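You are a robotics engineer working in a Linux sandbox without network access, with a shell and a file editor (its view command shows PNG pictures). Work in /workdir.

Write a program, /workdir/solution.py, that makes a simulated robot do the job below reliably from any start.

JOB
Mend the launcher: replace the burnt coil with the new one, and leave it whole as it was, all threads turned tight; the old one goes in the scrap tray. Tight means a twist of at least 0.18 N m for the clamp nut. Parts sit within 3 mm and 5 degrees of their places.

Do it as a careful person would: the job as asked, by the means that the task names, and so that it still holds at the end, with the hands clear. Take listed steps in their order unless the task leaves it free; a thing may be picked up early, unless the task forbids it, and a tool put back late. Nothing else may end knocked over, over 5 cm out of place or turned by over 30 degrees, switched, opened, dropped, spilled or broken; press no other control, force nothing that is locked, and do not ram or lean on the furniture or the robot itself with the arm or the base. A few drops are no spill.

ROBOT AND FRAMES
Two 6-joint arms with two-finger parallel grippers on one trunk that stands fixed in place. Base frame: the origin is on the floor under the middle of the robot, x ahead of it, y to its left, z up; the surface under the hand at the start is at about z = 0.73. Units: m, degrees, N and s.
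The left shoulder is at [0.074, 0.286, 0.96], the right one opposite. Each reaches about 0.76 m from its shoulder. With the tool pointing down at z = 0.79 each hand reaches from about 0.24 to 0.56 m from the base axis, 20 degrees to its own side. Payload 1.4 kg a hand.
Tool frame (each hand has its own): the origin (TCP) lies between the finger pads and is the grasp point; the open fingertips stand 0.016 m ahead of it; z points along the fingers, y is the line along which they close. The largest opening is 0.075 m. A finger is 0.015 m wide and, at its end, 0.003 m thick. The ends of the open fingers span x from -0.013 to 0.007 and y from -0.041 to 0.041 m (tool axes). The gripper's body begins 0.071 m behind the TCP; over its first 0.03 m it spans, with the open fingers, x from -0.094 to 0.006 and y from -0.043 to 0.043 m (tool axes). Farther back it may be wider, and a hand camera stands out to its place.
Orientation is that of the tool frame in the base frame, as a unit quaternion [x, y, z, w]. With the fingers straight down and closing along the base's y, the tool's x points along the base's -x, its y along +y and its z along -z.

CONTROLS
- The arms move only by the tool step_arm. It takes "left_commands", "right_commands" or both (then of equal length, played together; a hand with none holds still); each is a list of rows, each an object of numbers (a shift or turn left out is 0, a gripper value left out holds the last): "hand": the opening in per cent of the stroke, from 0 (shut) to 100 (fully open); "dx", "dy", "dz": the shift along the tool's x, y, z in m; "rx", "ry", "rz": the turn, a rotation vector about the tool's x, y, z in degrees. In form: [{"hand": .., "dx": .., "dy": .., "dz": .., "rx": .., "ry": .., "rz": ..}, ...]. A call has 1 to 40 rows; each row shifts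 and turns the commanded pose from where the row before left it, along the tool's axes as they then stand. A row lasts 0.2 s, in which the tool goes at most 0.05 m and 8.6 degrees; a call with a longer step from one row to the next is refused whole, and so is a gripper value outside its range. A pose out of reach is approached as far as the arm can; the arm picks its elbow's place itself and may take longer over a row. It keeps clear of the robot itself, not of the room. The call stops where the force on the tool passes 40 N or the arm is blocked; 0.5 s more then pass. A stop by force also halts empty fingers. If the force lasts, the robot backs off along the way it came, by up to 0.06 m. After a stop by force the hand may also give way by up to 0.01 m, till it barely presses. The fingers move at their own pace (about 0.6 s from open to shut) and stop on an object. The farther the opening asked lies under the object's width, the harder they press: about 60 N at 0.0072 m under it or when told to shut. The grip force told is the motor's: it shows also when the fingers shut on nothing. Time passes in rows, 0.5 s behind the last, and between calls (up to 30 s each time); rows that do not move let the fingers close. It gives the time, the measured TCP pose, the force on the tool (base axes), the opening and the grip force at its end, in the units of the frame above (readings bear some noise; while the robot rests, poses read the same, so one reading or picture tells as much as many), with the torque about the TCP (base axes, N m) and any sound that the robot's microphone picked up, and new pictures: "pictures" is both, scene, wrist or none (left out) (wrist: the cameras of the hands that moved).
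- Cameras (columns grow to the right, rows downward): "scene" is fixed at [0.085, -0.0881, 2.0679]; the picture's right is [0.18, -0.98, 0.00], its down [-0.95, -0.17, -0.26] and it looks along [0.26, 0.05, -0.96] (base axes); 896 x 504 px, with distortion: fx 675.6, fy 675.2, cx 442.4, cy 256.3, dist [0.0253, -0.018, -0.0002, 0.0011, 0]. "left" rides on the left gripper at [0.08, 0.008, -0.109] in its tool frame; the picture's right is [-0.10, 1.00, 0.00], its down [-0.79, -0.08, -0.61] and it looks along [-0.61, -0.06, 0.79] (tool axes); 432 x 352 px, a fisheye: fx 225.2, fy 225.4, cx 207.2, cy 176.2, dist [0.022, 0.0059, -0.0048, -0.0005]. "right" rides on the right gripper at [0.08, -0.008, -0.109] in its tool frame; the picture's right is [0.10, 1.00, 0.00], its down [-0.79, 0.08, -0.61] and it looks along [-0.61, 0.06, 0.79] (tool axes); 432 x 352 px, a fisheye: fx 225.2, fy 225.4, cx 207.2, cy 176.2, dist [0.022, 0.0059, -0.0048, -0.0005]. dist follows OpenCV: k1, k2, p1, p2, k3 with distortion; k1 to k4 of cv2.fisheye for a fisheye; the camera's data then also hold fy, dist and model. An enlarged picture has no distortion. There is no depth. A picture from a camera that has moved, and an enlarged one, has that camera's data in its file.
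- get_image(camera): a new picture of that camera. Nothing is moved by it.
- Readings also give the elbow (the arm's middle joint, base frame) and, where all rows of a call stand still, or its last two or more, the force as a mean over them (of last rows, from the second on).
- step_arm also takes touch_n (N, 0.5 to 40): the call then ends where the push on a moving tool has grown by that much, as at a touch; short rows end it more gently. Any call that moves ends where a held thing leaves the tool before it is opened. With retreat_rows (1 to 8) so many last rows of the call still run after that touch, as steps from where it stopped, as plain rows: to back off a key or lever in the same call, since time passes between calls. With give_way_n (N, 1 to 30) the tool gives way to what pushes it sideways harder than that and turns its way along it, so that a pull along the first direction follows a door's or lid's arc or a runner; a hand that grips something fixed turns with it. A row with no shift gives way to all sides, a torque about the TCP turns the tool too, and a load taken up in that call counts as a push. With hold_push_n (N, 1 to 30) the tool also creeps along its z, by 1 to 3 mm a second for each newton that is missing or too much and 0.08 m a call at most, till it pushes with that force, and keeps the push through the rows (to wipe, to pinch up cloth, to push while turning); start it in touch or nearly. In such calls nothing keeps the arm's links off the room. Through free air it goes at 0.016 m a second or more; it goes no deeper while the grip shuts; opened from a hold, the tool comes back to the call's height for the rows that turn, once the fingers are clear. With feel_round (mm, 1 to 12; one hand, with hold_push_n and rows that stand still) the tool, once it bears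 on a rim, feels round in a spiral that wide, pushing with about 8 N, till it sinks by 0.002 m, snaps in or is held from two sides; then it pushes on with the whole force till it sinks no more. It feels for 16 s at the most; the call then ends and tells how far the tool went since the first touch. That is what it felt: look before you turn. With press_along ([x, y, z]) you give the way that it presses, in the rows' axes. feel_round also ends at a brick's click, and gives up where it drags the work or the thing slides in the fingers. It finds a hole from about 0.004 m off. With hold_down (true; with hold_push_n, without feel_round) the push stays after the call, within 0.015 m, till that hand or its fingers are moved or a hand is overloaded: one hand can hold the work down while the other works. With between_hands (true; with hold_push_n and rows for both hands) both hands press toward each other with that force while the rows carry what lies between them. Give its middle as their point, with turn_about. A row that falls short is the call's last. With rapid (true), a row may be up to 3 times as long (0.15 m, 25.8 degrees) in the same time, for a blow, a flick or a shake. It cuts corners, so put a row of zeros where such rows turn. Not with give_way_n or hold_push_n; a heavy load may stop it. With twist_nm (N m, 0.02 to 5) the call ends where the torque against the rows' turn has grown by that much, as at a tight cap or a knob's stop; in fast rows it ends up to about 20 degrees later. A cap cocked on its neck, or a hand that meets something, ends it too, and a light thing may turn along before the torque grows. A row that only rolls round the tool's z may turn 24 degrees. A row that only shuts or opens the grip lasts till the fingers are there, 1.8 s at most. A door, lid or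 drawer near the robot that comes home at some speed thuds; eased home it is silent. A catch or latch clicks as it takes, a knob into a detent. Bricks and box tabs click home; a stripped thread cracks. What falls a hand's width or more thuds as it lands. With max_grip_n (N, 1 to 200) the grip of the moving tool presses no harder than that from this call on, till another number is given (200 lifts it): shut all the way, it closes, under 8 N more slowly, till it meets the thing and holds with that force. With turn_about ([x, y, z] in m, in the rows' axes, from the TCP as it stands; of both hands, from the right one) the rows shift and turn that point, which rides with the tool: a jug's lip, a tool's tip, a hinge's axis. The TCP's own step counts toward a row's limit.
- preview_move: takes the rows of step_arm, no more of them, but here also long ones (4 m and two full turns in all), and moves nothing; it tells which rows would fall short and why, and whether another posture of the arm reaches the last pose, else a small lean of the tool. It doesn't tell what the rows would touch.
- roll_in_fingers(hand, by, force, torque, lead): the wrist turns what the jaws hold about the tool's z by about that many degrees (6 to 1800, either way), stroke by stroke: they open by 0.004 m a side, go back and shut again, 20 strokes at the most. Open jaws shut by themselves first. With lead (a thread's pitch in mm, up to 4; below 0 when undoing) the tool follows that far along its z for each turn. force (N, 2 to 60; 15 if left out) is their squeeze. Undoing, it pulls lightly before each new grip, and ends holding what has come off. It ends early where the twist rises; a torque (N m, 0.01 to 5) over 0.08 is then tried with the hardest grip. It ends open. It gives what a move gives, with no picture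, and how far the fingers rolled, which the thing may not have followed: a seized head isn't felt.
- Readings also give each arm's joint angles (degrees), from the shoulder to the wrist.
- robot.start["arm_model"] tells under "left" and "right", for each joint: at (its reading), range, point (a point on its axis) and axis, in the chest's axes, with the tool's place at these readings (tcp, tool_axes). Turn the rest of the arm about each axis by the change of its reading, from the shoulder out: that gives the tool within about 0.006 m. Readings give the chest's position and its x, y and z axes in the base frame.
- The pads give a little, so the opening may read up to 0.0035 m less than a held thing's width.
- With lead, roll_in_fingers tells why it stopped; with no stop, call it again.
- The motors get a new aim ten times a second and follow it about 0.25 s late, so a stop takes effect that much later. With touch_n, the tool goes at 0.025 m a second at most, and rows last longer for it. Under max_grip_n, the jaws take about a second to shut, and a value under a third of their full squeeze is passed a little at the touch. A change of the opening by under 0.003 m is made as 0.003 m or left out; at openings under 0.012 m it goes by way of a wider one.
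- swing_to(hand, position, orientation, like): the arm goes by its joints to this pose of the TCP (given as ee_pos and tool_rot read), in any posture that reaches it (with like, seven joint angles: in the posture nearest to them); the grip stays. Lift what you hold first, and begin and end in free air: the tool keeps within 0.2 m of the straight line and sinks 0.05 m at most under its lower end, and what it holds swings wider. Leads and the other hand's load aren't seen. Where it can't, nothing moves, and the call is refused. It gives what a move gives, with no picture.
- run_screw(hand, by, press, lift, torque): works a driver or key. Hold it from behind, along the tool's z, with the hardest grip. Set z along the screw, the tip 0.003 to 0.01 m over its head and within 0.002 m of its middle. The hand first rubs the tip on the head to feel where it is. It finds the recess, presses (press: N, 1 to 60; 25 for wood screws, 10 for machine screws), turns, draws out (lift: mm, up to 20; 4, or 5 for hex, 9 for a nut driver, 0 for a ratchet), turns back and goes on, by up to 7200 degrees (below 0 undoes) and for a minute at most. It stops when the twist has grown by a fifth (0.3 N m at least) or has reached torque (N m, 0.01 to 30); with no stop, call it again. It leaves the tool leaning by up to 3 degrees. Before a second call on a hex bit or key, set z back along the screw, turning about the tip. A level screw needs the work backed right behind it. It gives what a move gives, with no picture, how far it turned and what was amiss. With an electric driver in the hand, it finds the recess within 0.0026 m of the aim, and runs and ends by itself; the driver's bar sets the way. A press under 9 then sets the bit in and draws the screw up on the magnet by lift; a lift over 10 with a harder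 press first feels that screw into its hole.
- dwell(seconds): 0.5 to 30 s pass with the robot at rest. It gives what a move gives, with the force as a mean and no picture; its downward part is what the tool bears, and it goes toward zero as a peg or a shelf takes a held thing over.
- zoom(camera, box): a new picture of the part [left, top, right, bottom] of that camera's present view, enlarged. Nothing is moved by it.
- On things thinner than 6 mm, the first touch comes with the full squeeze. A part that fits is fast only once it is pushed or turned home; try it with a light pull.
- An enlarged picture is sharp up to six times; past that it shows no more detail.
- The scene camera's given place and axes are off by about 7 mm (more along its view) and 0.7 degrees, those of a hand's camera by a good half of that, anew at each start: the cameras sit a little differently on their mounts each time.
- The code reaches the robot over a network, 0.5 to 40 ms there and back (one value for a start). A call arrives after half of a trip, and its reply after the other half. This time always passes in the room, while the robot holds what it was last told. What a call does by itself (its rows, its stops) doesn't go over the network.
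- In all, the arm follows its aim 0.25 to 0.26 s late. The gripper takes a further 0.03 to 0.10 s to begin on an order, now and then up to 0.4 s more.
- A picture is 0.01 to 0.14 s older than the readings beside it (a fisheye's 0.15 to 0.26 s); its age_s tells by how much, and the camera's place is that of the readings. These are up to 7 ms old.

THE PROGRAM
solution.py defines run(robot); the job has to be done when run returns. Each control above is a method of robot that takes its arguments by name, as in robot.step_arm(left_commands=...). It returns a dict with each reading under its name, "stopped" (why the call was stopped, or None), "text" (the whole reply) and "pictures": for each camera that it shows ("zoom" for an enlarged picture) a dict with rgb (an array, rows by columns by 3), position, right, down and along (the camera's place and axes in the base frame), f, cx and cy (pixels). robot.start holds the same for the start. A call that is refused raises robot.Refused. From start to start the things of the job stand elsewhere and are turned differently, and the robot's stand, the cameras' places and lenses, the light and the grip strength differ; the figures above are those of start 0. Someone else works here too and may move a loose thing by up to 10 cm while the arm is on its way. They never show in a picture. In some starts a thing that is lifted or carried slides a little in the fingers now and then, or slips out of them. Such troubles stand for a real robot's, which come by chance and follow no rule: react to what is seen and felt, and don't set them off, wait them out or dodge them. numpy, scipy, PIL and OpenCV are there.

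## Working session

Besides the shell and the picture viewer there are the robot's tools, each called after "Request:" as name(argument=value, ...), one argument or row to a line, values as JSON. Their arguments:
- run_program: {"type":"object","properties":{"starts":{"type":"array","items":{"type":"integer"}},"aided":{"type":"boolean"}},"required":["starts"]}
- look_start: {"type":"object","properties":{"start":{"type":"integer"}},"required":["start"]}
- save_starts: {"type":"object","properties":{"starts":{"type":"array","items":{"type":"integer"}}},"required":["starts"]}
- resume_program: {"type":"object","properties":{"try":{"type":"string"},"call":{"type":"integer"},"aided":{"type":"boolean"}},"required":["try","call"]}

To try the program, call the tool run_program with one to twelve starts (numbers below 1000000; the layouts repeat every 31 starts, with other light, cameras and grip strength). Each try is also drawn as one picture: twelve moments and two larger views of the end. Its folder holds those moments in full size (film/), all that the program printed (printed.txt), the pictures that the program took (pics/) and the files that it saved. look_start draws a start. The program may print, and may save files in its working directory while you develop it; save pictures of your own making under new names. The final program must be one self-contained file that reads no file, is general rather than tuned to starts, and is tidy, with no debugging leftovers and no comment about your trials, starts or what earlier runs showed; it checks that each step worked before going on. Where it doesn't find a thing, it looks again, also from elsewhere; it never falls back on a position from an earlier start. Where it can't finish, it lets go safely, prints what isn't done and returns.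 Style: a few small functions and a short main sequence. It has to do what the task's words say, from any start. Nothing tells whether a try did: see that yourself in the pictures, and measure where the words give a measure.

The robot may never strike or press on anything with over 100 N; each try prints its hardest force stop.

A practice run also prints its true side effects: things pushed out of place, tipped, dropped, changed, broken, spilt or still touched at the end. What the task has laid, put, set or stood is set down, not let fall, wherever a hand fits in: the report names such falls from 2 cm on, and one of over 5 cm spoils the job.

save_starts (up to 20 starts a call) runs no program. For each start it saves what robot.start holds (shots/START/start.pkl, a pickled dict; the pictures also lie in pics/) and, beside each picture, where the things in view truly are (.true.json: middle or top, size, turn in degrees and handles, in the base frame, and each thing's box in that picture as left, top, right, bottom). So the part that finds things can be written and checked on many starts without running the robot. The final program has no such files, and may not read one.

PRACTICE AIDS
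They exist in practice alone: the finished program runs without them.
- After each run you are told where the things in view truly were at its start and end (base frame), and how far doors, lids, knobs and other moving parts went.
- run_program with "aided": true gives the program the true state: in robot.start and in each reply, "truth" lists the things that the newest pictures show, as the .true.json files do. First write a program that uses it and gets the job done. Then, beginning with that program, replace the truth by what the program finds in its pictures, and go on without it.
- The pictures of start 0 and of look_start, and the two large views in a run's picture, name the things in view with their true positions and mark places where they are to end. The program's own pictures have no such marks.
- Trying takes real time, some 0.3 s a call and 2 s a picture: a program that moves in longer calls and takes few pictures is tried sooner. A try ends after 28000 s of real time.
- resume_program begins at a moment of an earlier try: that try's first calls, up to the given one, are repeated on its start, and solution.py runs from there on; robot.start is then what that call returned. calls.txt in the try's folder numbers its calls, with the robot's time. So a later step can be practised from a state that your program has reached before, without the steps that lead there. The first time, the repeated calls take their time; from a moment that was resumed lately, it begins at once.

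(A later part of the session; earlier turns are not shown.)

```bash
cd /workdir && cat src/a_vision.py src/b_models.py
```

```text
import itertools

import cv2
import numpy as np
from scipy.linalg import block_diag
from scipy.spatial import ConvexHull
from scipy.spatial.transform import Rotation

MM = 0.001
DEG = np.pi / 180
UP = np.array([0.0, 0.0, 1.0])


# ---------------------------------------------------------------- poses (4 x 4 matrices)

def pose(place=(0, 0, 0), axes=None):
    out = np.eye(4)
    out[:3, 3] = place
    if axes is not None:
        out[:3, :3] = axes
    return out


def turn(axis, degrees):
    return pose(axes=Rotation.from_euler(axis, degrees, degrees=True).as_matrix())


def rise(height):
    return pose((0, 0, height))


def inv(frame):
    return pose(-frame[:3, :3].T @ frame[:3, 3], frame[:3, :3].T)


def apply(frame, points):
    return np.asarray(points) @ frame[:3, :3].T + frame[:3, 3]


def to_twist(frame):
    return np.r_[frame[:3, 3], Rotation.from_matrix(frame[:3, :3]).as_rotvec()]


def from_twist(twist):
    return pose(twist[:3], Rotation.from_rotvec(twist[3:]).as_matrix())


def unit(vectors):
    return vectors / (np.linalg.norm(vectors, axis=-1, keepdims=True) + 1e-12)


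# ---------------------------------------------------------------- shapes

# Typical look of each surface: log brightness, log red/green, log blue/green.
PAINT = {
    "mat": (0.0, -0.30, 0.29), "steel": (0.15, 0.0, 0.02), "yellow": (0.15, 0.12, -0.95),
    "orange": (0.0, 0.65, -0.65), "black": (-0.9, 0.0, 0.05), "hole": (-2.0, 0.0, 0.05),
    "white": (0.45, 0.0, 0.0), "copper": (-0.4, 0.65, -0.6), "soot": (-0.9, 0.25, -0.2),
    "red": (-0.2, 1.2, 0.0),
}


class Solid:
    """A convex piece of a thing, given by its corners in mm."""

    def __init__(self, corners, paint, traced=True):
        self.corners = np.asarray(corners, float) * MM
        self.paint = np.array(PAINT[paint])
        self.traced = traced
        hull = ConvexHull(self.corners)
        _, first = np.unique(hull.equations.round(5), axis=0, return_index=True)
        self.planes = hull.equations[first]
        ends, faces = [], []
        for i, neighbours in enumerate(hull.neighbors):
            for k, j in enumerate(neighbours):
                if i < j and hull.equations[i, :3] @ hull.equations[j, :3] < 0.9999:
                    ends.append(np.delete(hull.simplices[i], k))
                    faces.append(hull.equations[[i, j]])
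        self.ends, self.faces = np.array(ends), np.array(faces)
        self.sharp = np.sum(self.faces[:, 0, :3] * self.faces[:, 1, :3], axis=1) < 0.6

    def edges_seen_from(self, eye):
        front = (self.faces[..., :3] @ eye + self.faces[..., 3] > 0).sum(axis=1)
        return self.corners[self.ends[(front == 1) | ((front == 2) & self.sharp)]]


def box(xs, ys, zs, bevel=0.0):
    corners = np.array(list(itertools.product(xs, ys, zs)), float)
    if not bevel:
        return corners
    inward = np.sign(corners.mean(axis=0) - corners) * bevel
    return np.vstack([corners + inward * (1 - axis) for axis in np.eye(3)])


def drum(radius, zs, x=0.0, y=0.0, sides=32):
    angles = np.arange(sides) * 2 * np.pi / sides
    return np.array([(x + radius * np.cos(a), y + radius * np.sin(a), z) for z in zs for a in angles])


class Thing:
    """A rigid thing: its solids and where it is believed to be."""

    def __init__(self, name, solids, where=None):
        self.name, self.solids, self.pose = name, solids, where
        self.planes = np.vstack([s.planes for s in solids])
        self.starts = np.cumsum([0] + [len(s.planes) for s in solids[:-1]])


# ---------------------------------------------------------------- pictures and model fitting

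class View:
    """An undistorted picture with the pose of its camera."""

    def __init__(self, picture, where=None):
        self.rgb = picture["rgb"].astype(np.float32)
        self.f, self.centre = picture["f"], np.array([picture["cx"], picture["cy"]]) + PIXEL
        self.size = np.array(self.rgb.shape[1::-1])
        self.pose = camera_pose(picture) if where is None else where
        red, green, blue = cv2.split(np.log(cv2.GaussianBlur(self.rgb, (0, 0), 0.8) + 10))
        self.look = cv2.merge([0.35 * red + 0.5 * green + 0.15 * blue, red - green, blue - green])

    def project(self, points):
        local = apply(inv(self.pose), points)
        return self.centre + self.f * local[..., :2] / np.maximum(local[..., 2:], 5 * MM)

    def rays(self, pixels):
        flat = (np.asarray(pixels, float) - self.centre) / self.f
        return np.concatenate([flat, np.ones_like(flat[..., :1])], axis=-1) @ self.pose[:3, :3].T

    def shows(self, pixels, margin=3):
        return np.all((pixels >= margin) & (pixels < self.size - margin), axis=-1)


PIXEL = 0.0


def camera_pose(picture):
    axes = np.column_stack([picture["right"], picture["down"], picture["along"]])
    return pose(picture["position"], Rotation.from_matrix(axes).as_matrix())


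def sample(image, pixels):
    grid = pixels.reshape(len(pixels), -1, 2).astype(np.float32)
    values = cv2.remap(image, grid, None, cv2.INTER_LINEAR, borderMode=cv2.BORDER_REPLICATE)
    return values.reshape(pixels.shape[:-1] + (-1,))


def cast(view, things, pixels):
    """Depth, paint and surface normal of what the model shows at these pixels."""
    rays = view.rays(pixels)
    depth = np.full(len(rays), 9.0)
    paint = np.tile(PAINT["mat"], (len(rays), 1))
    normal = np.zeros((len(rays), 3))
    for thing in things:
        normals = thing.planes[:, :3] @ thing.pose[:3, :3].T
        gaps = normals @ (view.pose[:3, 3] - thing.pose[:3, 3]) + thing.planes[:, 3]
        slopes = normals @ rays.T + 1e-12
        reach = -gaps[:, None] / slopes
        enter, leave = np.where(slopes < 0, reach, 0), np.where(slopes > 0, reach, 9)
        for solid, first in zip(thing.solids, thing.starts):
            rows = slice(first, first + len(solid.planes))
            near = enter[rows].max(axis=0)
            hit = (near > 0) & (near < leave[rows].min(axis=0)) & (near < depth)
            depth[hit], paint[hit] = near[hit], solid.paint
            normal[hit] = normals[rows][enter[rows][:, hit].argmax(axis=0)]
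    return depth, paint, normal


def outline(view, traced, things, spacing=4.0):
    """Points on the visible edges, their normals in the picture, and the change of look across."""
    eye = view.pose[:3, 3]
    edges = np.vstack([apply(t.pose, s.edges_seen_from(apply(inv(t.pose), eye)))
                       for t in traced for s in t.solids if s.traced])
    ends = np.clip(view.project(edges), -view.size, 2 * view.size)
    run = np.r_[0, np.cumsum(np.linalg.norm(ends[:, 1] - ends[:, 0], axis=1))]
    along = np.interp(np.arange(spacing / 2, run[-1], spacing), run, np.arange(len(run)))
    start, stop = edges[along.astype(int)].transpose(1, 0, 2)
    points = start + (stop - start) * (along % 1)[:, None]
    inside = view.shows(view.project(points)) & ((points - eye) @ view.pose[:3, 2] > 0.02)
    points, tangents = points[inside], unit(stop - start)[inside]
    pixels = view.project(points)
    across = unit(view.project(points + tangents * 0.1 * MM) - pixels)[:, ::-1] * (1, -1)
    probes = pixels + np.array([-3.0, -0.3, 0.3, 3.0])[:, None, None] * across
    depth, paint, normal = (a.reshape((4, len(points)) + a.shape[1:])
                            for a in cast(view, things, probes.reshape(-1, 2)))
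    change = paint[2] - paint[1]
    visible = depth[1:3].min(axis=0) > (points - eye) @ view.pose[:3, 2] * (1 - 4 / view.f) - 1.5 * MM
    plain = np.all((paint[0] == paint[1]) & (paint[2] == paint[3]), axis=1)
    crease = np.sum(normal[1] * normal[2], axis=1) < 0.7
    crease &= np.minimum(np.sum(normal[0] * normal[1], axis=1), np.sum(normal[2] * normal[3], axis=1)) > 0.9
    keep = visible & plain & (change.any(axis=1) | crease)
    return points[keep], across[keep], unit(change[keep] * (0.5, 1, 1))


def edge_score(view, pixels, across, change):
    """How well the picture shows the expected edges (rows) at the given pixels (columns), 0 to 1."""
    step = sample(view.look, pixels + 1.5 * across[:, None]) - sample(view.look, pixels - 1.5 * across[:, None])
    step = step * (0.5, 1, 1)
    size = np.linalg.norm(step, axis=-1) + 1e-6
    match = np.maximum(np.sum(step * change[:, None], axis=-1), 0)
    score = np.where(change.any(axis=1)[:, None], match ** 2 / size, 0.5 * size)
    return score / (score + 0.15)


def find_edges(view, pixels, across, change, reach):
    """Offset in pixels from each model point to its edge in the picture, and a weight."""
    offsets = np.arange(-reach - 0.5, reach + 0.6, 0.5)
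    line = pixels[:, None] + offsets[:, None] * across[:, None]
    score = strength = edge_score(view, line, across, change)
    if reach <= 3:
        side = across[:, None, ::-1] * (1, -1)
        step = sum(sample(view.rgb, line + k * side + 0.75 * across[:, None])
                   - sample(view.rgb, line + k * side - 0.75 * across[:, None]) for k in (-1, 0, 1))
        strength = np.linalg.norm(step, axis=-1)
    before, here, after = strength[:, :-2], strength[:, 1:-1], strength[:, 2:]
    merit = (here >= before) * (here > after) * score[:, 1:-1]
    best = (merit * np.sqrt(here) * np.exp(-0.5 * (offsets[1:-1] / reach) ** 2)).argmax(axis=1)
    at = np.arange(len(best)), best
    shift = 0.25 * (after[at] - before[at]) / np.maximum(2 * here[at] - before[at] - after[at], 1e-6)
    return offsets[1:-1][best] + np.clip(shift, -0.25, 0.25), np.clip((merit[at] - 0.12) / 0.3, 0, 1)


def pixel_motion(view, points, frame):
    """How the points' pixels move per unit of twist in the frame: n x 2 x 6."""
    local, pixels = apply(inv(frame), points), view.project(points)
    return np.stack([(view.project(apply(frame @ from_twist(d), local)) - pixels) / 1e-5
                     for d in np.eye(6) * 1e-5], axis=-1)


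def best_shift(view, pixels, across, change, reach):
    """The shift of the whole outline, in pixels, that suits the picture best."""
    steps = np.arange(-reach, reach + 1, 2.0)
    shifts = np.stack(np.meshgrid(steps, steps), axis=-1).reshape(-1, 2)
    some = slice(None, None, len(pixels) // 150 + 1)
    score = edge_score(view, pixels[some, None] + shifts, across[some], change[some]).mean(axis=0)
    score = cv2.GaussianBlur(score.reshape(len(steps), -1), (0, 0), 0.8).ravel()
    return shifts[(score * (1 - 0.1 * np.sum(shifts ** 2, axis=1) / reach ** 2)).argmax()]


def fit(views, traced, carried, still, frame, spread, search=0):
    """Move the traced things (and those carried with them) till their edges match the views.

    `spread` is the expected error along and about the axes of `frame`, in mm and degrees.
    Returns the motion, the share of the edges that were found, and the information matrix.
    """
    prior = np.diag(1 / (np.asarray(spread) * np.repeat([MM, DEG], 3)) ** 2)
    twist, found, info = np.zeros(6), 0.0, prior
    for reaches in ([[search]] if search else []) + [[10, 8, 6], [5, 4, 3], [2.5, 2, 2]]:
        moved = frame @ from_twist(twist)
        ghosts = [Thing(t.name, t.solids, moved @ inv(frame) @ t.pose) for t in traced + carried]
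        lines = [(v, *outline(v, ghosts[:len(traced)], ghosts + still)) for v in views]
        lines = [(v, apply(inv(moved), p), a, c) for v, p, a, c in lines if len(p) > 5]
        if not lines:
            return np.eye(4), 0.0, prior
        for reach in reaches:
            rows = [edge_rows(*line, frame @ from_twist(twist), reach, len(reaches) == 1) for line in lines]
            slope, miss, weight = (np.concatenate(part) for part in zip(*rows))
            step = np.zeros(6)
            for scale in (reach, reach / 2, reach / 4, reach / 4):
                trust = weight / (1 + ((miss - slope @ step) / scale) ** 2) ** 2 / max(reach / 2, 1) ** 2
                info = prior + slope.T @ (slope * trust[:, None])
                step = np.linalg.solve(info, slope.T @ (trust * miss) - prior @ twist)
            twist = to_twist(from_twist(twist) @ from_twist(step))
            found = np.mean((weight > 0.1) & (np.abs(miss - slope @ step) < 1.0))
    return frame @ from_twist(twist) @ inv(frame), found, info


def edge_rows(view, local, across, change, frame, reach, together):
    """Rows of the least-squares problem for one view: slopes, misses and weights."""
    points = apply(frame, local)
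    pixels = view.project(points)
    slope = np.einsum("ni,nij->nj", across, pixel_motion(view, points, frame))
    if together:
        return slope, across @ best_shift(view, pixels, across, change, reach), np.full(len(points), reach)
    return (slope, *find_edges(view, pixels, across, change, reach))


# ---------------------------------------------------------------- the things (sizes in mm)

def launcher_solids():
    """Origin on the table under the coil's seat; the rails run along y, the posts stand on x."""
    solids = [Solid(box((-62, 62), (-110, 110), (3, 7), 0.5), "steel")]
    for s in (-1, 1):
        ys = (26 * s, 108 * s)
        solids += [Solid([(t * x, y, z) for y in ys for x, z in ((16, 7), (16, 33), (8, 33), (4.5, 26.5), (4.5, 7))],
                         "yellow") for t in (-1, 1)]
        solids += [Solid(box((-4.5, 4.5), ys, (7, 26.5)), "yellow"),
                   Solid(box((-27, 27), (23.5 * s, 26 * s), (7, 20)), "yellow"),
                   Solid(box((24.5 * s, 27 * s), (-26, 26), (7, 20)), "yellow"),
                   Solid(drum(7, (7, 56.6), 46 * s, sides=12), "steel", traced=False),
                   Solid(drum(3, (56.6, 72), 46 * s, sides=12), "steel", traced=False)]
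    return solids + [Solid(box((-24.5, 24.5), (-23.5, 23.5), (7, 10)), "yellow", traced=False)]


def bridge_solids():
    return [Solid(box((-58, 58), (-11, 11), (-13, -7), 0.45), "orange"),
            Solid(box((-8, 8), (-23, 23), (-13, 13), 0.9), "orange")]


def nut_solids():
    knob = np.vstack([drum(14, (-3, 7.5), sides=24), drum(13.2, (-4, 9), sides=24)])
    return [Solid(knob, "black"), Solid(drum(9, (-9, -4), sides=20), "black"),
            Solid(drum(3.3, (-9.02, 9.02), sides=16), "hole")]


def coil_solids(flange, wire):
    """The bore runs along y."""
    return [Solid(box((-23, 23), (19 * s, 22 * s), (-23, 23), 0.7), flange) for s in (-1, 1)] + [
        Solid(drum(20, (-19, 19), sides=24)[:, [0, 2, 1]], wire)]


def finger_solids(opening):
    """Both fingers in the tool frame; each section is (z, least x, most x, inner y, outer y)."""
    sections = [(16, -5.1, 6.5, 0, 3), (-10.5, -28.9, 7.3, 0.9, 6.9), (-36, -50.9, 6.1, 2.4, 18.5),
                (-50, -85, 8, 0, 27), (-75, -90, 8, 0, 27)]
    half = opening / MM / 2
    return [Solid([(x, s * (half + y), z) for z, *span in pair for x in span[:2] for y in span[2:]], "black", i < 2)
            for s in (-1, 1) for i, pair in enumerate(zip(sections, sections[1:]))] + [
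        Solid(box((-94, 8), (-60, 60), (-130, -58)), "black", traced=False)]
```

```bash
cd /workdir && cat src/c_arm.py my/dbg.py my/head1.py my/build.sh my/dev.py
```

```text
# ---------------------------------------------------------------- the arms

JOINTS = [0, 1, 3, 4, 5, 6]
STROKE = 75 * MM
LEAN = 25


def grip_at(frame, lean=LEAN):
    """Tool pose whose pads close along the frame's y on its origin, the wrist leaning back to -x."""
    return frame @ turn("y", 180 - lean) @ rise(-9 * MM)


def difference(to, start):
    """Shift and rotation vector from one pose to another, in base axes."""
    return np.r_[to[:3, 3] - start[:3, 3], Rotation.from_matrix(to[:3, :3] @ start[:3, :3].T).as_rotvec()]


def displaced(start, change):
    return pose(start[:3, 3] + change[:3], Rotation.from_rotvec(change[3:]).as_matrix() @ start[:3, :3])


class Arm:
    """One arm. Poses are true ones: what its camera has seen teaches it the error of its readings."""

    def __init__(self, robot, side):
        self.robot, self.side = robot, side
        model = robot.start["arm_model"][side]
        chest = pose(robot.start["chest position"], np.transpose(robot.start["chest axes"]))
        self.home = np.radians(model["at"])[JOINTS]
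        self.limits = np.radians(model["range"])[JOINTS]
        self.pivots = apply(chest, model["point"])[JOINTS]
        self.axes = unit(np.array(model["axis"])[JOINTS] @ chest[:3, :3].T)
        self.flange = chest @ pose(model["tcp"], np.transpose(model["tool_axes"]))
        self.joints, self.travel = self.home, np.zeros(6)
        self.take_in(robot.start)
        self.aim = self.read
        self.lens = robot.start["pictures"][side]
        self.mount = inv(self.read) @ camera_pose(self.lens)
        self.lessons, self.weights = [], None
        self.load, self.load_pose = None, None

    def take_in(self, reply):
        def get(name):
            return np.array(reply[f"{self.side}_{name}"])

        self.reply = reply
        self.read = pose(get("ee_pos"), Rotation.from_quat(get("tool_rot")).as_matrix())
        self.force, self.moment, self.opening = get("contact_force"), get("moment"), float(get("gripper_width"))
        joints = np.radians(get("joint angles"))[JOINTS]
        self.joints, self.travel = joints, self.travel + np.abs(joints - self.joints)

    def forward(self, joints):
        """Tool pose and Jacobian at these joint angles."""
        chain, lines = np.eye(4), []
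        swings = Rotation.from_rotvec(self.axes * (joints - self.home)[:, None]).as_matrix()
        for pivot, axis, swing in zip(self.pivots, self.axes, swings):
            lines.append((apply(chain, pivot), chain[:3, :3] @ axis))
            chain = chain @ pose(pivot - swing @ pivot, swing)
        tool = chain @ self.flange
        pivots, axes = np.transpose(lines, (1, 0, 2))
        return tool, np.hstack([np.cross(axes, tool[:3, 3] - pivots), axes]).T

    def solve(self, tool):
        """Joint angles for a tool pose, and whether they reach it."""
        joints = np.radians([0, 40, 90, 30, 90, 0])
        for _ in range(25):
            now, jacobian = self.forward(joints)
            miss = difference(tool, now)
            if np.abs(miss).max() < 0.5 * MM:
                return joints, True
            step = np.linalg.solve(jacobian.T @ jacobian + 1e-4 * np.eye(6), jacobian.T @ miss)
            joints = np.clip(joints + step / max(1, np.abs(step).max() / 0.6), *self.limits.T)
        return joints, False

    def reaches(self, tool):
        """Whether the arm gets there with its elbow bent and its joints clear of their stops."""
        joints, reached = self.solve(tool)
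        return reached and joints[2] > 36 * DEG and np.abs(self.limits.T - joints).min() > 6 * DEG

    def bearing(self, place):
        x, y = (place - self.pivots[0])[:2]
        return np.degrees(np.arctan2(y, x))

    def state(self, joints, travel):
        """How joint, base and mount errors show at the tool in this posture."""
        tool, jacobian = self.forward(joints)
        base = np.zeros((6, 4))
        base[:3, :3] = np.diag([12, 12, 4]) * MM
        base[:, 3] = np.r_[np.cross(UP, tool[:3, 3] - (0.45, -0.1, 0)), UP] * 1.5 * DEG
        mount = np.kron(np.diag([1.5 * MM, 0.4 * DEG]), tool[:3, :3])
        return joints, travel, jacobian * DEG, np.hstack([base, mount])

    @staticmethod
    def covariance(a, b):
        """Covariance of the reading errors in two states: fixed offsets, sag and play."""
        alike = np.exp(-0.5 * np.sum(((a[0] - b[0]) / np.radians([120, 60, 80, 80, 80, 150])) ** 2))
        recent = np.exp(-np.abs(a[1] - b[1]).sum() / (40 * DEG))
        variance = np.square([1, 2, 2, 2, 1, 1]) + np.square([0.2, 0.6, 0.6, 0.6, 0.5, 0.4]) * alike
        variance = variance + np.square([0.1, 0.05, 0.05, 0.1, 0.1, 0.15]) * recent
        return (a[2] * variance) @ b[2].T + a[3] @ b[3].T

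    def learn(self, tool, info):
        """Take in the true tool pose that the camera has just measured."""
        axes = np.kron(np.eye(2), tool[:3, :3])
        noise = axes @ (4 * np.linalg.inv(info) + np.diag(np.repeat([0.1 * MM, 0.07 * DEG], 3) ** 2)) @ axes.T
        self.lessons.append((self.state(self.joints, self.travel), difference(tool, self.read), noise))
        if len(self.lessons) > 40:
            postures = np.array([lesson[0][0] for lesson in self.lessons])
            gaps = np.abs(postures[:, None] - postures).sum(axis=2) + 99 * np.tri(len(postures))
            del self.lessons[gaps.min(axis=1).argmin()]
        states, errors, noises = zip(*self.lessons)
        joint = np.block([[self.covariance(a, b) for b in states] for a in states]) + block_diag(*noises)
        self.weights = np.linalg.solve(joint, np.concatenate(errors)).reshape(-1, 6)

    def error(self, joints):
        if not self.lessons:
            return np.zeros(6)
        state = self.state(joints, self.travel + np.abs(joints - self.joints))
        return sum(self.covariance(state, lesson[0]) @ w for lesson, w in zip(self.lessons, self.weights))

    @property
    def tool(self):
        return displaced(self.read, self.error(self.joints))

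    def reading_for(self, tool):
        """What the arm will read when the tool is truly there."""
        guess = displaced(tool, -self.error(self.joints))
        return displaced(tool, -self.error(self.solve(guess)[0]))

    def play(self, aims, hand=None, **options):
        """Run through commanded poses, a row each; returns why the arm stopped early, or None."""
        for first in range(0, len(aims), 40):
            rows = []
            for aim in aims[first:first + 40]:
                step = to_twist(inv(self.aim) @ aim) / np.repeat([1, DEG], 3)
                rows.append(dict(zip(("dx", "dy", "dz", "rx", "ry", "rz"), step.tolist())))
                self.aim = aim
            if hand is not None:
                rows[0]["hand"] = float(np.clip(100 * hand / STROKE, 0, 100))
            self.take_in(self.robot.step_arm(**{f"{self.side}_commands": rows}, **options))
            if self.reply["stopped"]:
                self.aim = self.read
                return self.reply["stopped"]
        return None

    def move(self, *tools, pace=30 * MM, swing=8.0, **options):
        """Go in straight lines through true poses, at most `pace` and `swing` degrees a row."""
        aims = [self.aim]
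        for tool in tools:
            start = aims[-1]
            change = difference(self.reading_for(tool), start)
            rows = int(max(np.linalg.norm(change[:3]) / pace, np.linalg.norm(change[3:]) / (swing * DEG))) + 1
            aims += [displaced(start, change * (i + 1) / rows) for i in range(rows)]
        return self.play(aims[1:], **options)

    def settle(self, tool, within=0.6 * MM):
        """Nudge the command till the soft, sticky joints have really brought the tool there."""
        goal = self.reading_for(tool)
        for _ in range(8):
            miss = difference(goal, self.read)
            if np.linalg.norm(miss[:3] * (1, 1, 0.5)) < within and np.linalg.norm(miss[3:]) < 0.7 * DEG:
                return
            self.play([displaced(self.aim, 0.7 * np.clip(miss, -0.02, 0.02))])

    def grip(self, opening, newtons=200):
        self.play([self.aim], hand=opening, max_grip_n=newtons)

    def hand(self):
        return Thing("hand", finger_solids(self.opening), self.tool)

    def view(self, place, radius):
        """An enlarged picture of a ball of that radius from this hand's camera."""
        camera, lens = self.tool @ self.mount, self.lens
        x, y, z = apply(inv(camera), place)
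        off_axis = np.hypot(x, y) + 1e-9
        middle = np.array([x, y]) * lens["f"] * np.arctan2(off_axis, z) / off_axis + (lens["cx"], lens["cy"])
        half = np.clip(lens["f"] * np.arctan(radius / np.hypot(off_axis, z)), 30, 150)
        size = np.array(lens["rgb"].shape[1::-1])
        middle = np.clip(middle, 20, size - 20)
        corners = np.r_[np.maximum(middle - half, 0), np.minimum(middle + half, size)]
        reply = self.robot.zoom(camera=self.side, box=corners.astype(int).tolist())
        return View(reply["pictures"]["zoom"], camera)


# ---- development logging
import pickle, time
np.set_printoptions(precision=2,suppress=True,linewidth=220)
LOG=[]
_f=open('log.txt','w')
def say(*a):
    print(*a,file=_f);_f.flush()
def mmdeg(v): return np.round(v/np.repeat([MM,DEG],3),1)
_play=Arm.play
def play(self,aims,hand=None,**o):
    r=_play(self,aims,hand,**o)
    say(f"   [{self.robot.n}] {self.side[0]} t={self.reply['t']:.0f} n={len(aims)} p={np.round(self.tool[:3,3]*1e3,1)} lag={mmdeg(difference(self.read,aims[-1]))} f={self.force} m={self.moment} w={self.opening*1e3:.1f} g={self.reply[self.side+'_grasp_force']} {o or ''} {r or ''}",*[l for l in self.reply['text'].split('\n') if not l.startswith(('t:','left','right','chest','stopped'))])
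    return r
Arm.play=play
class Spy:
    def __init__(s,r): s.r=r;s.n=0;s.start=r.start;s.Refused=r.Refused;s.truth=r.start.get('truth')
    def __getattr__(s,k):
        def call(**a):
            o=getattr(s.r,k)(**a);s.n+=1
            if o.get('truth'): s.truth=o['truth']
            return o
        return call
def true(robot,name): return [(t['centre'],t['yaw'],t['tilt']) for t in robot.truth or [] if t['name']==name and 'centre' in t]
def scene_zoom(robot,tag,P,size):
    c=SCENE[0];d=np.array(P)-c['position'];z=d@c['along'];u=c['cx']+c['f']*(d@c['right'])/z;v=c['cy']+c['f']*(d@c['down'])/z;h=size*c['f']/z
    c=robot.zoom(camera='scene',box=[int(b) for b in (u-h,v-h*.5625,u+h,v+h*.5625)])['pictures']['zoom']
    cv2.imwrite(tag+'.png',c['rgb'][...,::-1]);LOG.append(dict(kind='scene',tag=tag,c=c))
SCENE=[]
def keep(tag,v,arm=None,**k):
    LOG.append(dict(kind='view',tag=tag,c=dict(rgb=v.rgb.astype(np.uint8),f=v.f,cx=v.centre[0]-PIXEL,cy=v.centre[1]-PIXEL),pose=v.pose.copy(),**(dict(read=arm.read,w=arm.opening,mount=arm.mount,q=arm.joints,travel=arm.travel,side=arm.side,n=arm.robot.n) if arm else {}),**k))
def save(): pickle.dump(LOG,open('log.pkl','wb'))
def run(robot):
    robot=Spy(robot);SCENE.append(robot.start['pictures']['scene'])
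    a=Arm(robot,'right');b=Arm(robot,'left')
    L=np.array(true(robot,'launcher base')[0][0]);L[2]=.732;LP=pose(L)
    LOG.append(dict(kind='start',L=L,start=robot.start))
    base=Thing('L',launcher_solids(),LP);br=Thing('B',bridge_solids(),LP@rise(.0696));nuts=[Thing('N',nut_solids(),LP@pose((s*.046,0,.0716))) for s in(-1,1)]
    old=Thing('C',coil_solids('soot','soot'),LP@rise(.033))
    def loc(tag,search=30):
        v=a.view(L+[0,0,.03],.12);t=a.tool
        D,q,I=fit([v],[base],[br,old]+nuts,[a.hand()],t,[8,8,8,4,4,4],search=search)
        v.pose=inv(D)@v.pose
        say('loc',tag,round(q,2),mmdeg(difference(inv(D)@t,t)),'tot',mmdeg(difference(inv(D)@t,a.read)),int(v.f))
        if q>.6:a.learn(inv(D)@t,I)
        keep(tag,v,a,info=I,found=q)
    def nutlook(tag,n):
        v=a.view(n.pose[:3,3],.03)
        D,q,I=fit([v],[n],[],[a.hand(),base,br,old],n.pose,[1,1,3,1,1,.01],search=20)
        n.pose=D@n.pose;keep(tag,v,a,thing=n.pose)
        say('nut',tag,round(q,2),mmdeg(difference(n.pose,LP)),true(robot,'clamp nut'))
    try:
        b.move(grip_at(pose((.3,.25,.95)),0))
        a.move(grip_at(pose(L+[-.2,0,.17]),0))
        V=[]
        for w in (.075,.045,.02):
            a.grip(w);v=a.view(apply(a.tool,[0,0,0]),.052);keep('fing',v,a);V.append((v,a.hand()))
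        D,q,I=fit([V[0][0]],[V[0][1]],[],[],v.pose,[5,5,5,.4,.4,.4],search=50)
        say('mount',q,mmdeg(to_twist(inv(v.pose)@inv(D)@v.pose)))
        a.mount=inv(a.tool)@inv(D)@v.pose
        a.move(grip_at(pose(L+[-.1,0,.14]),10),hand=.045);loc('first',70)
#!/bin/bash
cd /workdir
if [ -z "$1" ]; then cat src/[a-z]_*.py > solution.py; else cat src/[a-z]_*.py my/dbg.py "$@" > solution.py; fi
python3 -m py_compile solution.py; rm -rf __pycache__
import sys,pickle;sys.path.insert(0,'/workdir/src');sys.path.insert(0,'/workdir/my')
import a_vision
from a_vision import *
np.set_printoptions(precision=2,suppress=True,linewidth=200)
def draw(v,traced,things,k=2,txt=''):
    im=cv2.resize(v.rgb[...,::-1].astype(np.uint8),None,fx=k,fy=k,interpolation=cv2.INTER_CUBIC)
    P,a,c=outline(v,traced,things)
    if len(P):
        uv=v.project(P);m,w=find_edges(v,uv,a,c,2)
        for p,mm,ww in zip(uv,m,w):
            cv2.circle(im,tuple(np.round(((p+.5)*k-.5)*16).astype(int).tolist()),20,(0,255,0) if abs(mm)<1 and ww>.1 else (255,0,255),-1,cv2.LINE_AA,4)
    cv2.putText(im,txt,(4,18),0,.6,(0,255,255),2)
    return im
def montage(ims,cols,out='/workdir/my/a.jpg'):
    H=max(i.shape[0] for i in ims);W=max(i.shape[1] for i in ims);P=[]
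    for i in ims:
        p=np.zeros((H,W,3),np.uint8);p[:i.shape[0],:i.shape[1]]=i;P.append(p)
    while len(P)%cols:P.append(P[0]*0)
    cv2.imwrite(out,np.vstack([np.hstack(P[i:i+cols]) for i in range(0,len(P),cols)]),[1,92])
def tw(T): return to_twist(T)/np.repeat([MM,DEG],3)
```

```bash
cd /workdir && cat my/exp2.py my/exp3.py; ls runs runs/00[5-9]*; ls shots/0 shots/0/pics; cat shots/0/pics/*scene*.true.json | head -c 6000
```

```text
def run(robot):
    robot=Spy(robot);SCENE.append(robot.start['pictures']['scene'])
    a=Arm(robot,'right');b=Arm(robot,'left')
    L=np.array(true(robot,'launcher base')[0][0]);L[2]=.732;LP=pose(L)
    LOG.append(dict(kind='start',L=L,start=robot.start))
    base=Thing('L',launcher_solids(),LP);br=Thing('B',bridge_solids(),LP@rise(.0696));nuts=[Thing('N',nut_solids(),LP@pose((s*.046,0,.0716))) for s in(-1,1)]
    old=Thing('C',coil_solids('soot','soot'),LP@rise(.033))
    def loc(tag,search=30):
        v=a.view(L+[0,0,.03],.12);t=a.tool
        D,q,I=fit([v],[base],[br,old]+nuts,[a.hand()],t,[8,8,8,4,4,4],search=search)
        v.pose=inv(D)@v.pose
        say('loc',tag,round(q,2),mmdeg(difference(inv(D)@t,t)),'tot',mmdeg(difference(inv(D)@t,a.read)),int(v.f))
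        if q>.6:a.learn(inv(D)@t,I)
        keep(tag,v,a,info=I,found=q)
    def nutlook(tag,n):
        v=a.view(n.pose[:3,3],.03)
        D,q,I=fit([v],[n],[],[a.hand(),base,br,old],n.pose,[1,1,3,1,1,.01],search=20)
        n.pose=D@n.pose;keep(tag,v,a,thing=n.pose)
        say('nut',tag,round(q,2),mmdeg(difference(n.pose,LP)),true(robot,'clamp nut'))
    try:
        b.move(grip_at(pose((.3,.25,.95)),0))
        a.move(grip_at(pose(L+[-.2,0,.17]),0))
        V=[]
        for w in (.075,.045,.02):
            a.grip(w);v=a.view(apply(a.tool,[0,0,0]),.052);keep('fing',v,a);V.append((v,a.hand()))
        D,q,I=fit([V[0][0]],[V[0][1]],[],[],v.pose,[5,5,5,.4,.4,.4],search=50)
        say('mount',q,mmdeg(to_twist(inv(v.pose)@inv(D)@v.pose)))
        a.mount=inv(a.tool)@inv(D)@v.pose
        a.move(grip_at(pose(L+[-.1,0,.14]),10),hand=.045);loc('first',70)

        n=nuts[1];az=a.bearing(n.pose[:3,3]);X=.046
        at=lambda yaw,h=0:grip_at(pose(L+[X,0,0])@rise(n.pose[2,3]-L[2]+.0028+h)@turn('z',az+yaw))
        a.move(at(0,.04));loc('y0')
        ok=[y for y in range(-120,121,5) if a.reaches(a.reading_for(at(y,.01)))];lo,hi=min(ok),max(ok);say('range',lo,hi)
        arc=lambda y0,y1,h=0,st=20:[at(y,h) for y in np.linspace(y0,y1,int(abs(y1-y0)/st)+2)[1:]]
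        fast=dict(swing=25,rapid=True)
        a.move(*arc(0,hi,.025),**fast);loc('hi')
        a.move(*arc(hi,lo,.025),**fast);loc('lo')
        a.move(at(lo),pace=.008);a.settle(at(lo));loc('down');nutlook('n0',n)
        scene_zoom(robot,'s0',n.pose[:3,3],.07)
        tot=0
        for i in range(40):
            a.grip(0,30)
            n.pose=rise(.001*(hi-lo)/360)@n.pose
            a.move(*arc(lo,hi),**fast);tot+=hi-lo
            z0=a.tool[2,3];f0=a.force[2];mz=a.moment[2]
            aim=a.aim;a.play([rise(.005)@aim]);say('pull',i,tot,'dz',round((a.tool[2,3]-z0)*1e3,1),f0,a.force[2],'mz',mz,a.reply['t'])
            if a.tool[2,3]-z0>.002 and a.force[2]>-5:
                a.play([rise(.010)@aim]);say('pull2',round((a.tool[2,3]-z0)*1e3,1),a.force[2])
                if a.tool[2,3]-z0>.006 and a.force[2]>-6: break
            a.play([aim])
            if i%4==3: loc('t');nutlook(f'n{i+1}',n)
            a.grip(.04)
            a.move(*arc(hi,lo),**fast)
        a.play([rise(.012)@a.aim])
        scene_zoom(robot,'s1',n.pose[:3,3],.07);say(true(robot,'clamp nut'))
        a.move(*arc(hi,-az,.02,8));loc('free');keep('freez',a.view(n.pose[:3,3]+[0,0,.005],.03),a)
    finally: save()
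def run(robot):
    robot=Spy(robot);SCENE.append(robot.start['pictures']['scene'])
    a=Arm(robot,'right');b=Arm(robot,'left')
    L=np.array(true(robot,'launcher base')[0][0]);L[2]=.732;LP=pose(L)
    LOG.append(dict(kind='start',L=L,start=robot.start))
    base=Thing('L',launcher_solids(),LP);br=Thing('B',bridge_solids(),LP@rise(.0696));nuts=[Thing('N',nut_solids(),LP@pose((s*.046,0,.0716))) for s in(-1,1)]
    old=Thing('C',coil_solids('soot','soot'),LP@rise(.033))
    def loc(tag,search=30):
        v=a.view(L+[0,0,.03],.12);t=a.tool
        D,q,I=fit([v],[base],[br,old]+nuts,[a.hand()],t,[8,8,8,4,4,4],search=search)
        v.pose=inv(D)@v.pose
        say('loc',tag,round(q,2),mmdeg(difference(inv(D)@t,t)),'tot',mmdeg(difference(inv(D)@t,a.read)),int(v.f))
        if q>.6:a.learn(inv(D)@t,I)
        keep(tag,v,a,info=I,found=q)
    def nutlook(tag,n):
        v=a.view(n.pose[:3,3],.03)
        D,q,I=fit([v],[n],[],[a.hand(),base,br,old],n.pose,[1,1,3,1,1,.01],search=20)
        n.pose=D@n.pose;keep(tag,v,a,thing=n.pose)
        say('nut',tag,round(q,2),mmdeg(difference(n.pose,LP)),true(robot,'clamp nut'))
    try:
        b.move(grip_at(pose((.3,.25,.95)),0))
        a.move(grip_at(pose(L+[-.2,0,.17]),0))
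        V=[]
        for w in (.075,.045,.02):
            a.grip(w);v=a.view(apply(a.tool,[0,0,0]),.052);keep('fing',v,a);V.append((v,a.hand()))
        D,q,I=fit([V[0][0]],[V[0][1]],[],[],v.pose,[5,5,5,.4,.4,.4],search=50)
        say('mount',q,mmdeg(to_twist(inv(v.pose)@inv(D)@v.pose)))
        a.mount=inv(a.tool)@inv(D)@v.pose
        a.move(grip_at(pose(L+[-.1,0,.14]),10),hand=.045);loc('first',70)
        n=nuts[0];az=a.bearing(n.pose[:3,3]);X=-.046
        at=lambda yaw,h=0:grip_at(pose(L+[X,0,0])@rise(n.pose[2,3]-L[2]+.0028+h)@turn('z',az+yaw+50))
        a.move(at(0,.03));loc('y0')
        a.move(at(0),pace=.008);a.settle(at(0));loc('down');a.settle(at(0))
        def rep(tag,y,pic=True):
            if pic: robot.get_image(camera='right')
            t=a.tool;yaw=np.degrees(np.arctan2(-t[0,1],t[1,1]))-az-50
            say(tag,y,'yaw',round(yaw,1),'m',a.moment[2],'g',a.reply['right_grasp_force'],true(robot,'clamp nut')[0][1] if pic else '',true(robot,'launcher base')[0][1] if pic else '',*[l for l in a.reply['text'].split('\n') if not l.startswith(('t:','left','right','chest'))])
        a.grip(0,200);rep('grip',0)
        for y in range(-5,-101,-5):
            a.move(at(y));rep('tighten',y,y%2==0)
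        a.play([a.aim]*3);say(a.reply['text'])
        for y in range(-95,-69,5):
            a.move(at(y));rep('loosen',y,y%2==0)
    finally: save()
runs:
003_start1
004_start6
005_start13
005_start17
005_start5
005_start8
006_start17
007_start5
008_start17
009_start1
009_start16
009_start17

runs/005_start13:
calls.txt
film
film.png
h0n.png
h0w.png
h1n.png
h1w.png
h2n.png
h2w.png
h3n.png
h3w.png
h4n.png
h4w.png
h5n.png
h5w.png
lf.png
log.pkl
pics
printed.txt
rf.png
rw.png
s0.png
s1.png
s2.png
s3.png
s4.png
s5.png
s_all.png
s_coil.png
s_mid.png
solution.py

runs/005_start17:
calls.txt
film
film.png
h0n.png
h0w.png
h1n.png
h1w.png
h2n.png
h2w.png
h3n.png
h3w.png
h4n.png
h4w.png
h5n.png
h5w.png
lf.png
log.pkl
pics
printed.txt
rf.png
rw.png
s0.png
s1.png
s2.png
s3.png
s4.png
s5.png
s_all.png
s_coil.png
s_mid.png
solution.py

runs/005_start5:
calls.txt
film
film.png
h0n.png
h0w.png
h1n.png
h1w.png
h2n.png
h2w.png
h3n.png
h3w.png
h4n.png
h4w.png
h5n.png
h5w.png
lf.png
log.pkl
pics
printed.txt
rf.png
rw.png
s0.png
s1.png
s2.png
s3.png
s4.png
s5.png
s_all.png
s_coil.png
s_mid.png
solution.py

runs/005_start8:
calls.txt
film
film.png
h0n.png
h0w.png
h1n.png
h1w.png
h2n.png
h2w.png
h3n.png
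h3w.png
h4n.png
h4w.png
h5n.png
h5w.png
lf.png
log.pkl
pics
printed.txt
rf.png
rw.png
s0.png
s1.png
s2.png
s3.png
s4.png
s5.png
s_all.png
s_coil.png
s_mid.png
solution.py

runs/006_start17:
calls.txt
film
film.png
log.pkl
log.txt
pics
printed.txt
s0.png
s1.png
solution.py

runs/007_start5:
calls.txt
film
film.png
log.pkl
log.txt
pics
printed.txt
s0.png
s1.png
solution.py

runs/008_start17:
calls.txt
film
film.png
log.pkl
log.txt
pics
printed.txt
solution.py

runs/009_start1:
calls.txt
film
film.png
log.pkl
log.txt
pics
printed.txt
solution.py

runs/009_start16:
calls.txt
film
film.png
log.pkl
log.txt
pics
printed.txt
solution.py

runs/009_start17:
calls.txt
film
film.png
log.pkl
log.txt
pics
printed.txt
solution.py
shots/0:
pics
start.pkl

shots/0/pics:
000_left.json
000_left.png
000_left.true.json
000_right.json
000_right.png
000_right.true.json
000_scene.json
000_scene.png
000_scene.true.json
{"time_s": 0.0, "things": [{"name": "new coil", "centre": [0.36, 0.171, 0.755], "size": [0.044, 0.046, 0.046], "yaw": 72.0, "tilt": 0, "foot_top_z": [0.732, 0.778]}, {"name": "clamp bridge", "centre": [0.46, -0.17, 0.802], "size": [0.046, 0.116, 0.026], "yaw": -90.0, "tilt": 0, "foot_top_z": [0.789, 0.815], "box": [510, 230, 535, 280]}, {"name": "clamp nut", "centre": [0.414, -0.17, 0.804], "size": [0.027, 0.027, 0.018], "yaw": -90.0, "tilt": 0, "foot_top_z": [0.795, 0.813], "box": [511, 264, 527, 278]}, {"name": "clamp nut", "centre": [0.506, -0.17, 0.804], "size": [0.027, 0.027, 0.018], "yaw": -90.0, "tilt": 0, "foot_top_z": [0.795, 0.813], "box": [519, 218, 533, 234]}, {"name": "burnt coil", "centre": [0.46, -0.17, 0.765], "size": [0.044, 0.046, 0.046], "yaw": -90.0, "tilt": 0, "foot_top_z": [0.742, 0.788], "box": [507, 238, 534, 268]}, {"name": "scrap tray", "top": [0.486, 0.105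, 0.736], "size": [0.114, 0.094], "yaw": -106.0}, {"name": "blue plug", "centre": [0.242, 0.249, 0.738], "size": [0.012, 0.012, 0.052], "yaw": 179.0, "tilt": 90, "foot_top_z": [0.731, 0.745], "box": [282, 322, 308, 330]}, {"name": "red plug", "centre": [0.285, 0.264, 0.738], "size": [0.012, 0.012, 0.048], "yaw": 179.0, "tilt": 90, "foot_top_z": [0.731, 0.745]}, {"name": "yellow plug", "centre": [0.201, 0.267, 0.738], "size": [0.012, 0.012, 0.052], "yaw": 1.0, "tilt": 90, "foot_top_z": [0.731, 0.745], "box": [268, 340, 294, 349]}, {"name": "scrap tray", "centre": [0.486, 0.105, 0.746], "size": [0.12, 0.1, 0.028], "yaw": -106.0, "tilt": 0, "foot_top_z": [0.732, 0.76], "box": [353, 188, 422, 229]}, {"name": "black bus bar", "centre": [0.44, -0.65, 0.745], "size": [0.238, 0.015, 0.027], "yaw": 89.0, "tilt": 0, "foot_top_z": [0.732, 0.759], "box": [694, 292, 786, 313]}, {"name": "launcher base", "centre": [0.46, -0.17, 0.768], "size": [0.22, 0.124, 0.072], "yaw": -90.0, "tilt": 0, "foot_top_z": [0.732, 0.804], "box": [461, 220, 576, 296]}, {"name": "can capacitor", "centre": [0.512, -0.503, 0.767], "size": [0.04, 0.046, 0.07], "yaw": -120.0, "tilt": 0, "foot_top_z": [0.732, 0.803], "box": [676, 242, 706, 270]}, {"name": "can capacitor", "centre": [0.512, -0.579, 0.767], "size": [0.04, 0.046, 0.07], "yaw": -65.0, "tilt": 0, "foot_top_z": [0.732, 0.803], "box": [712, 248, 744, 278]}, {"name": "black plug", "centre": [0.33, 0.409, 0.738], "size": [0.012, 0.012, 0.048], "yaw": 1.0, "tilt": 90, "foot_top_z": [0.731, 0.745], "box": [216, 267, 240, 275]}, {"name": "can capacitor", "centre": [0.598, -0.507, 0.767], "size": [0.04, 0.046, 0.07], "yaw": -50.0, "tilt": 0, "foot_top_z": [0.732, 0.803], "box": [679, 202, 709, 231]}]}
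```

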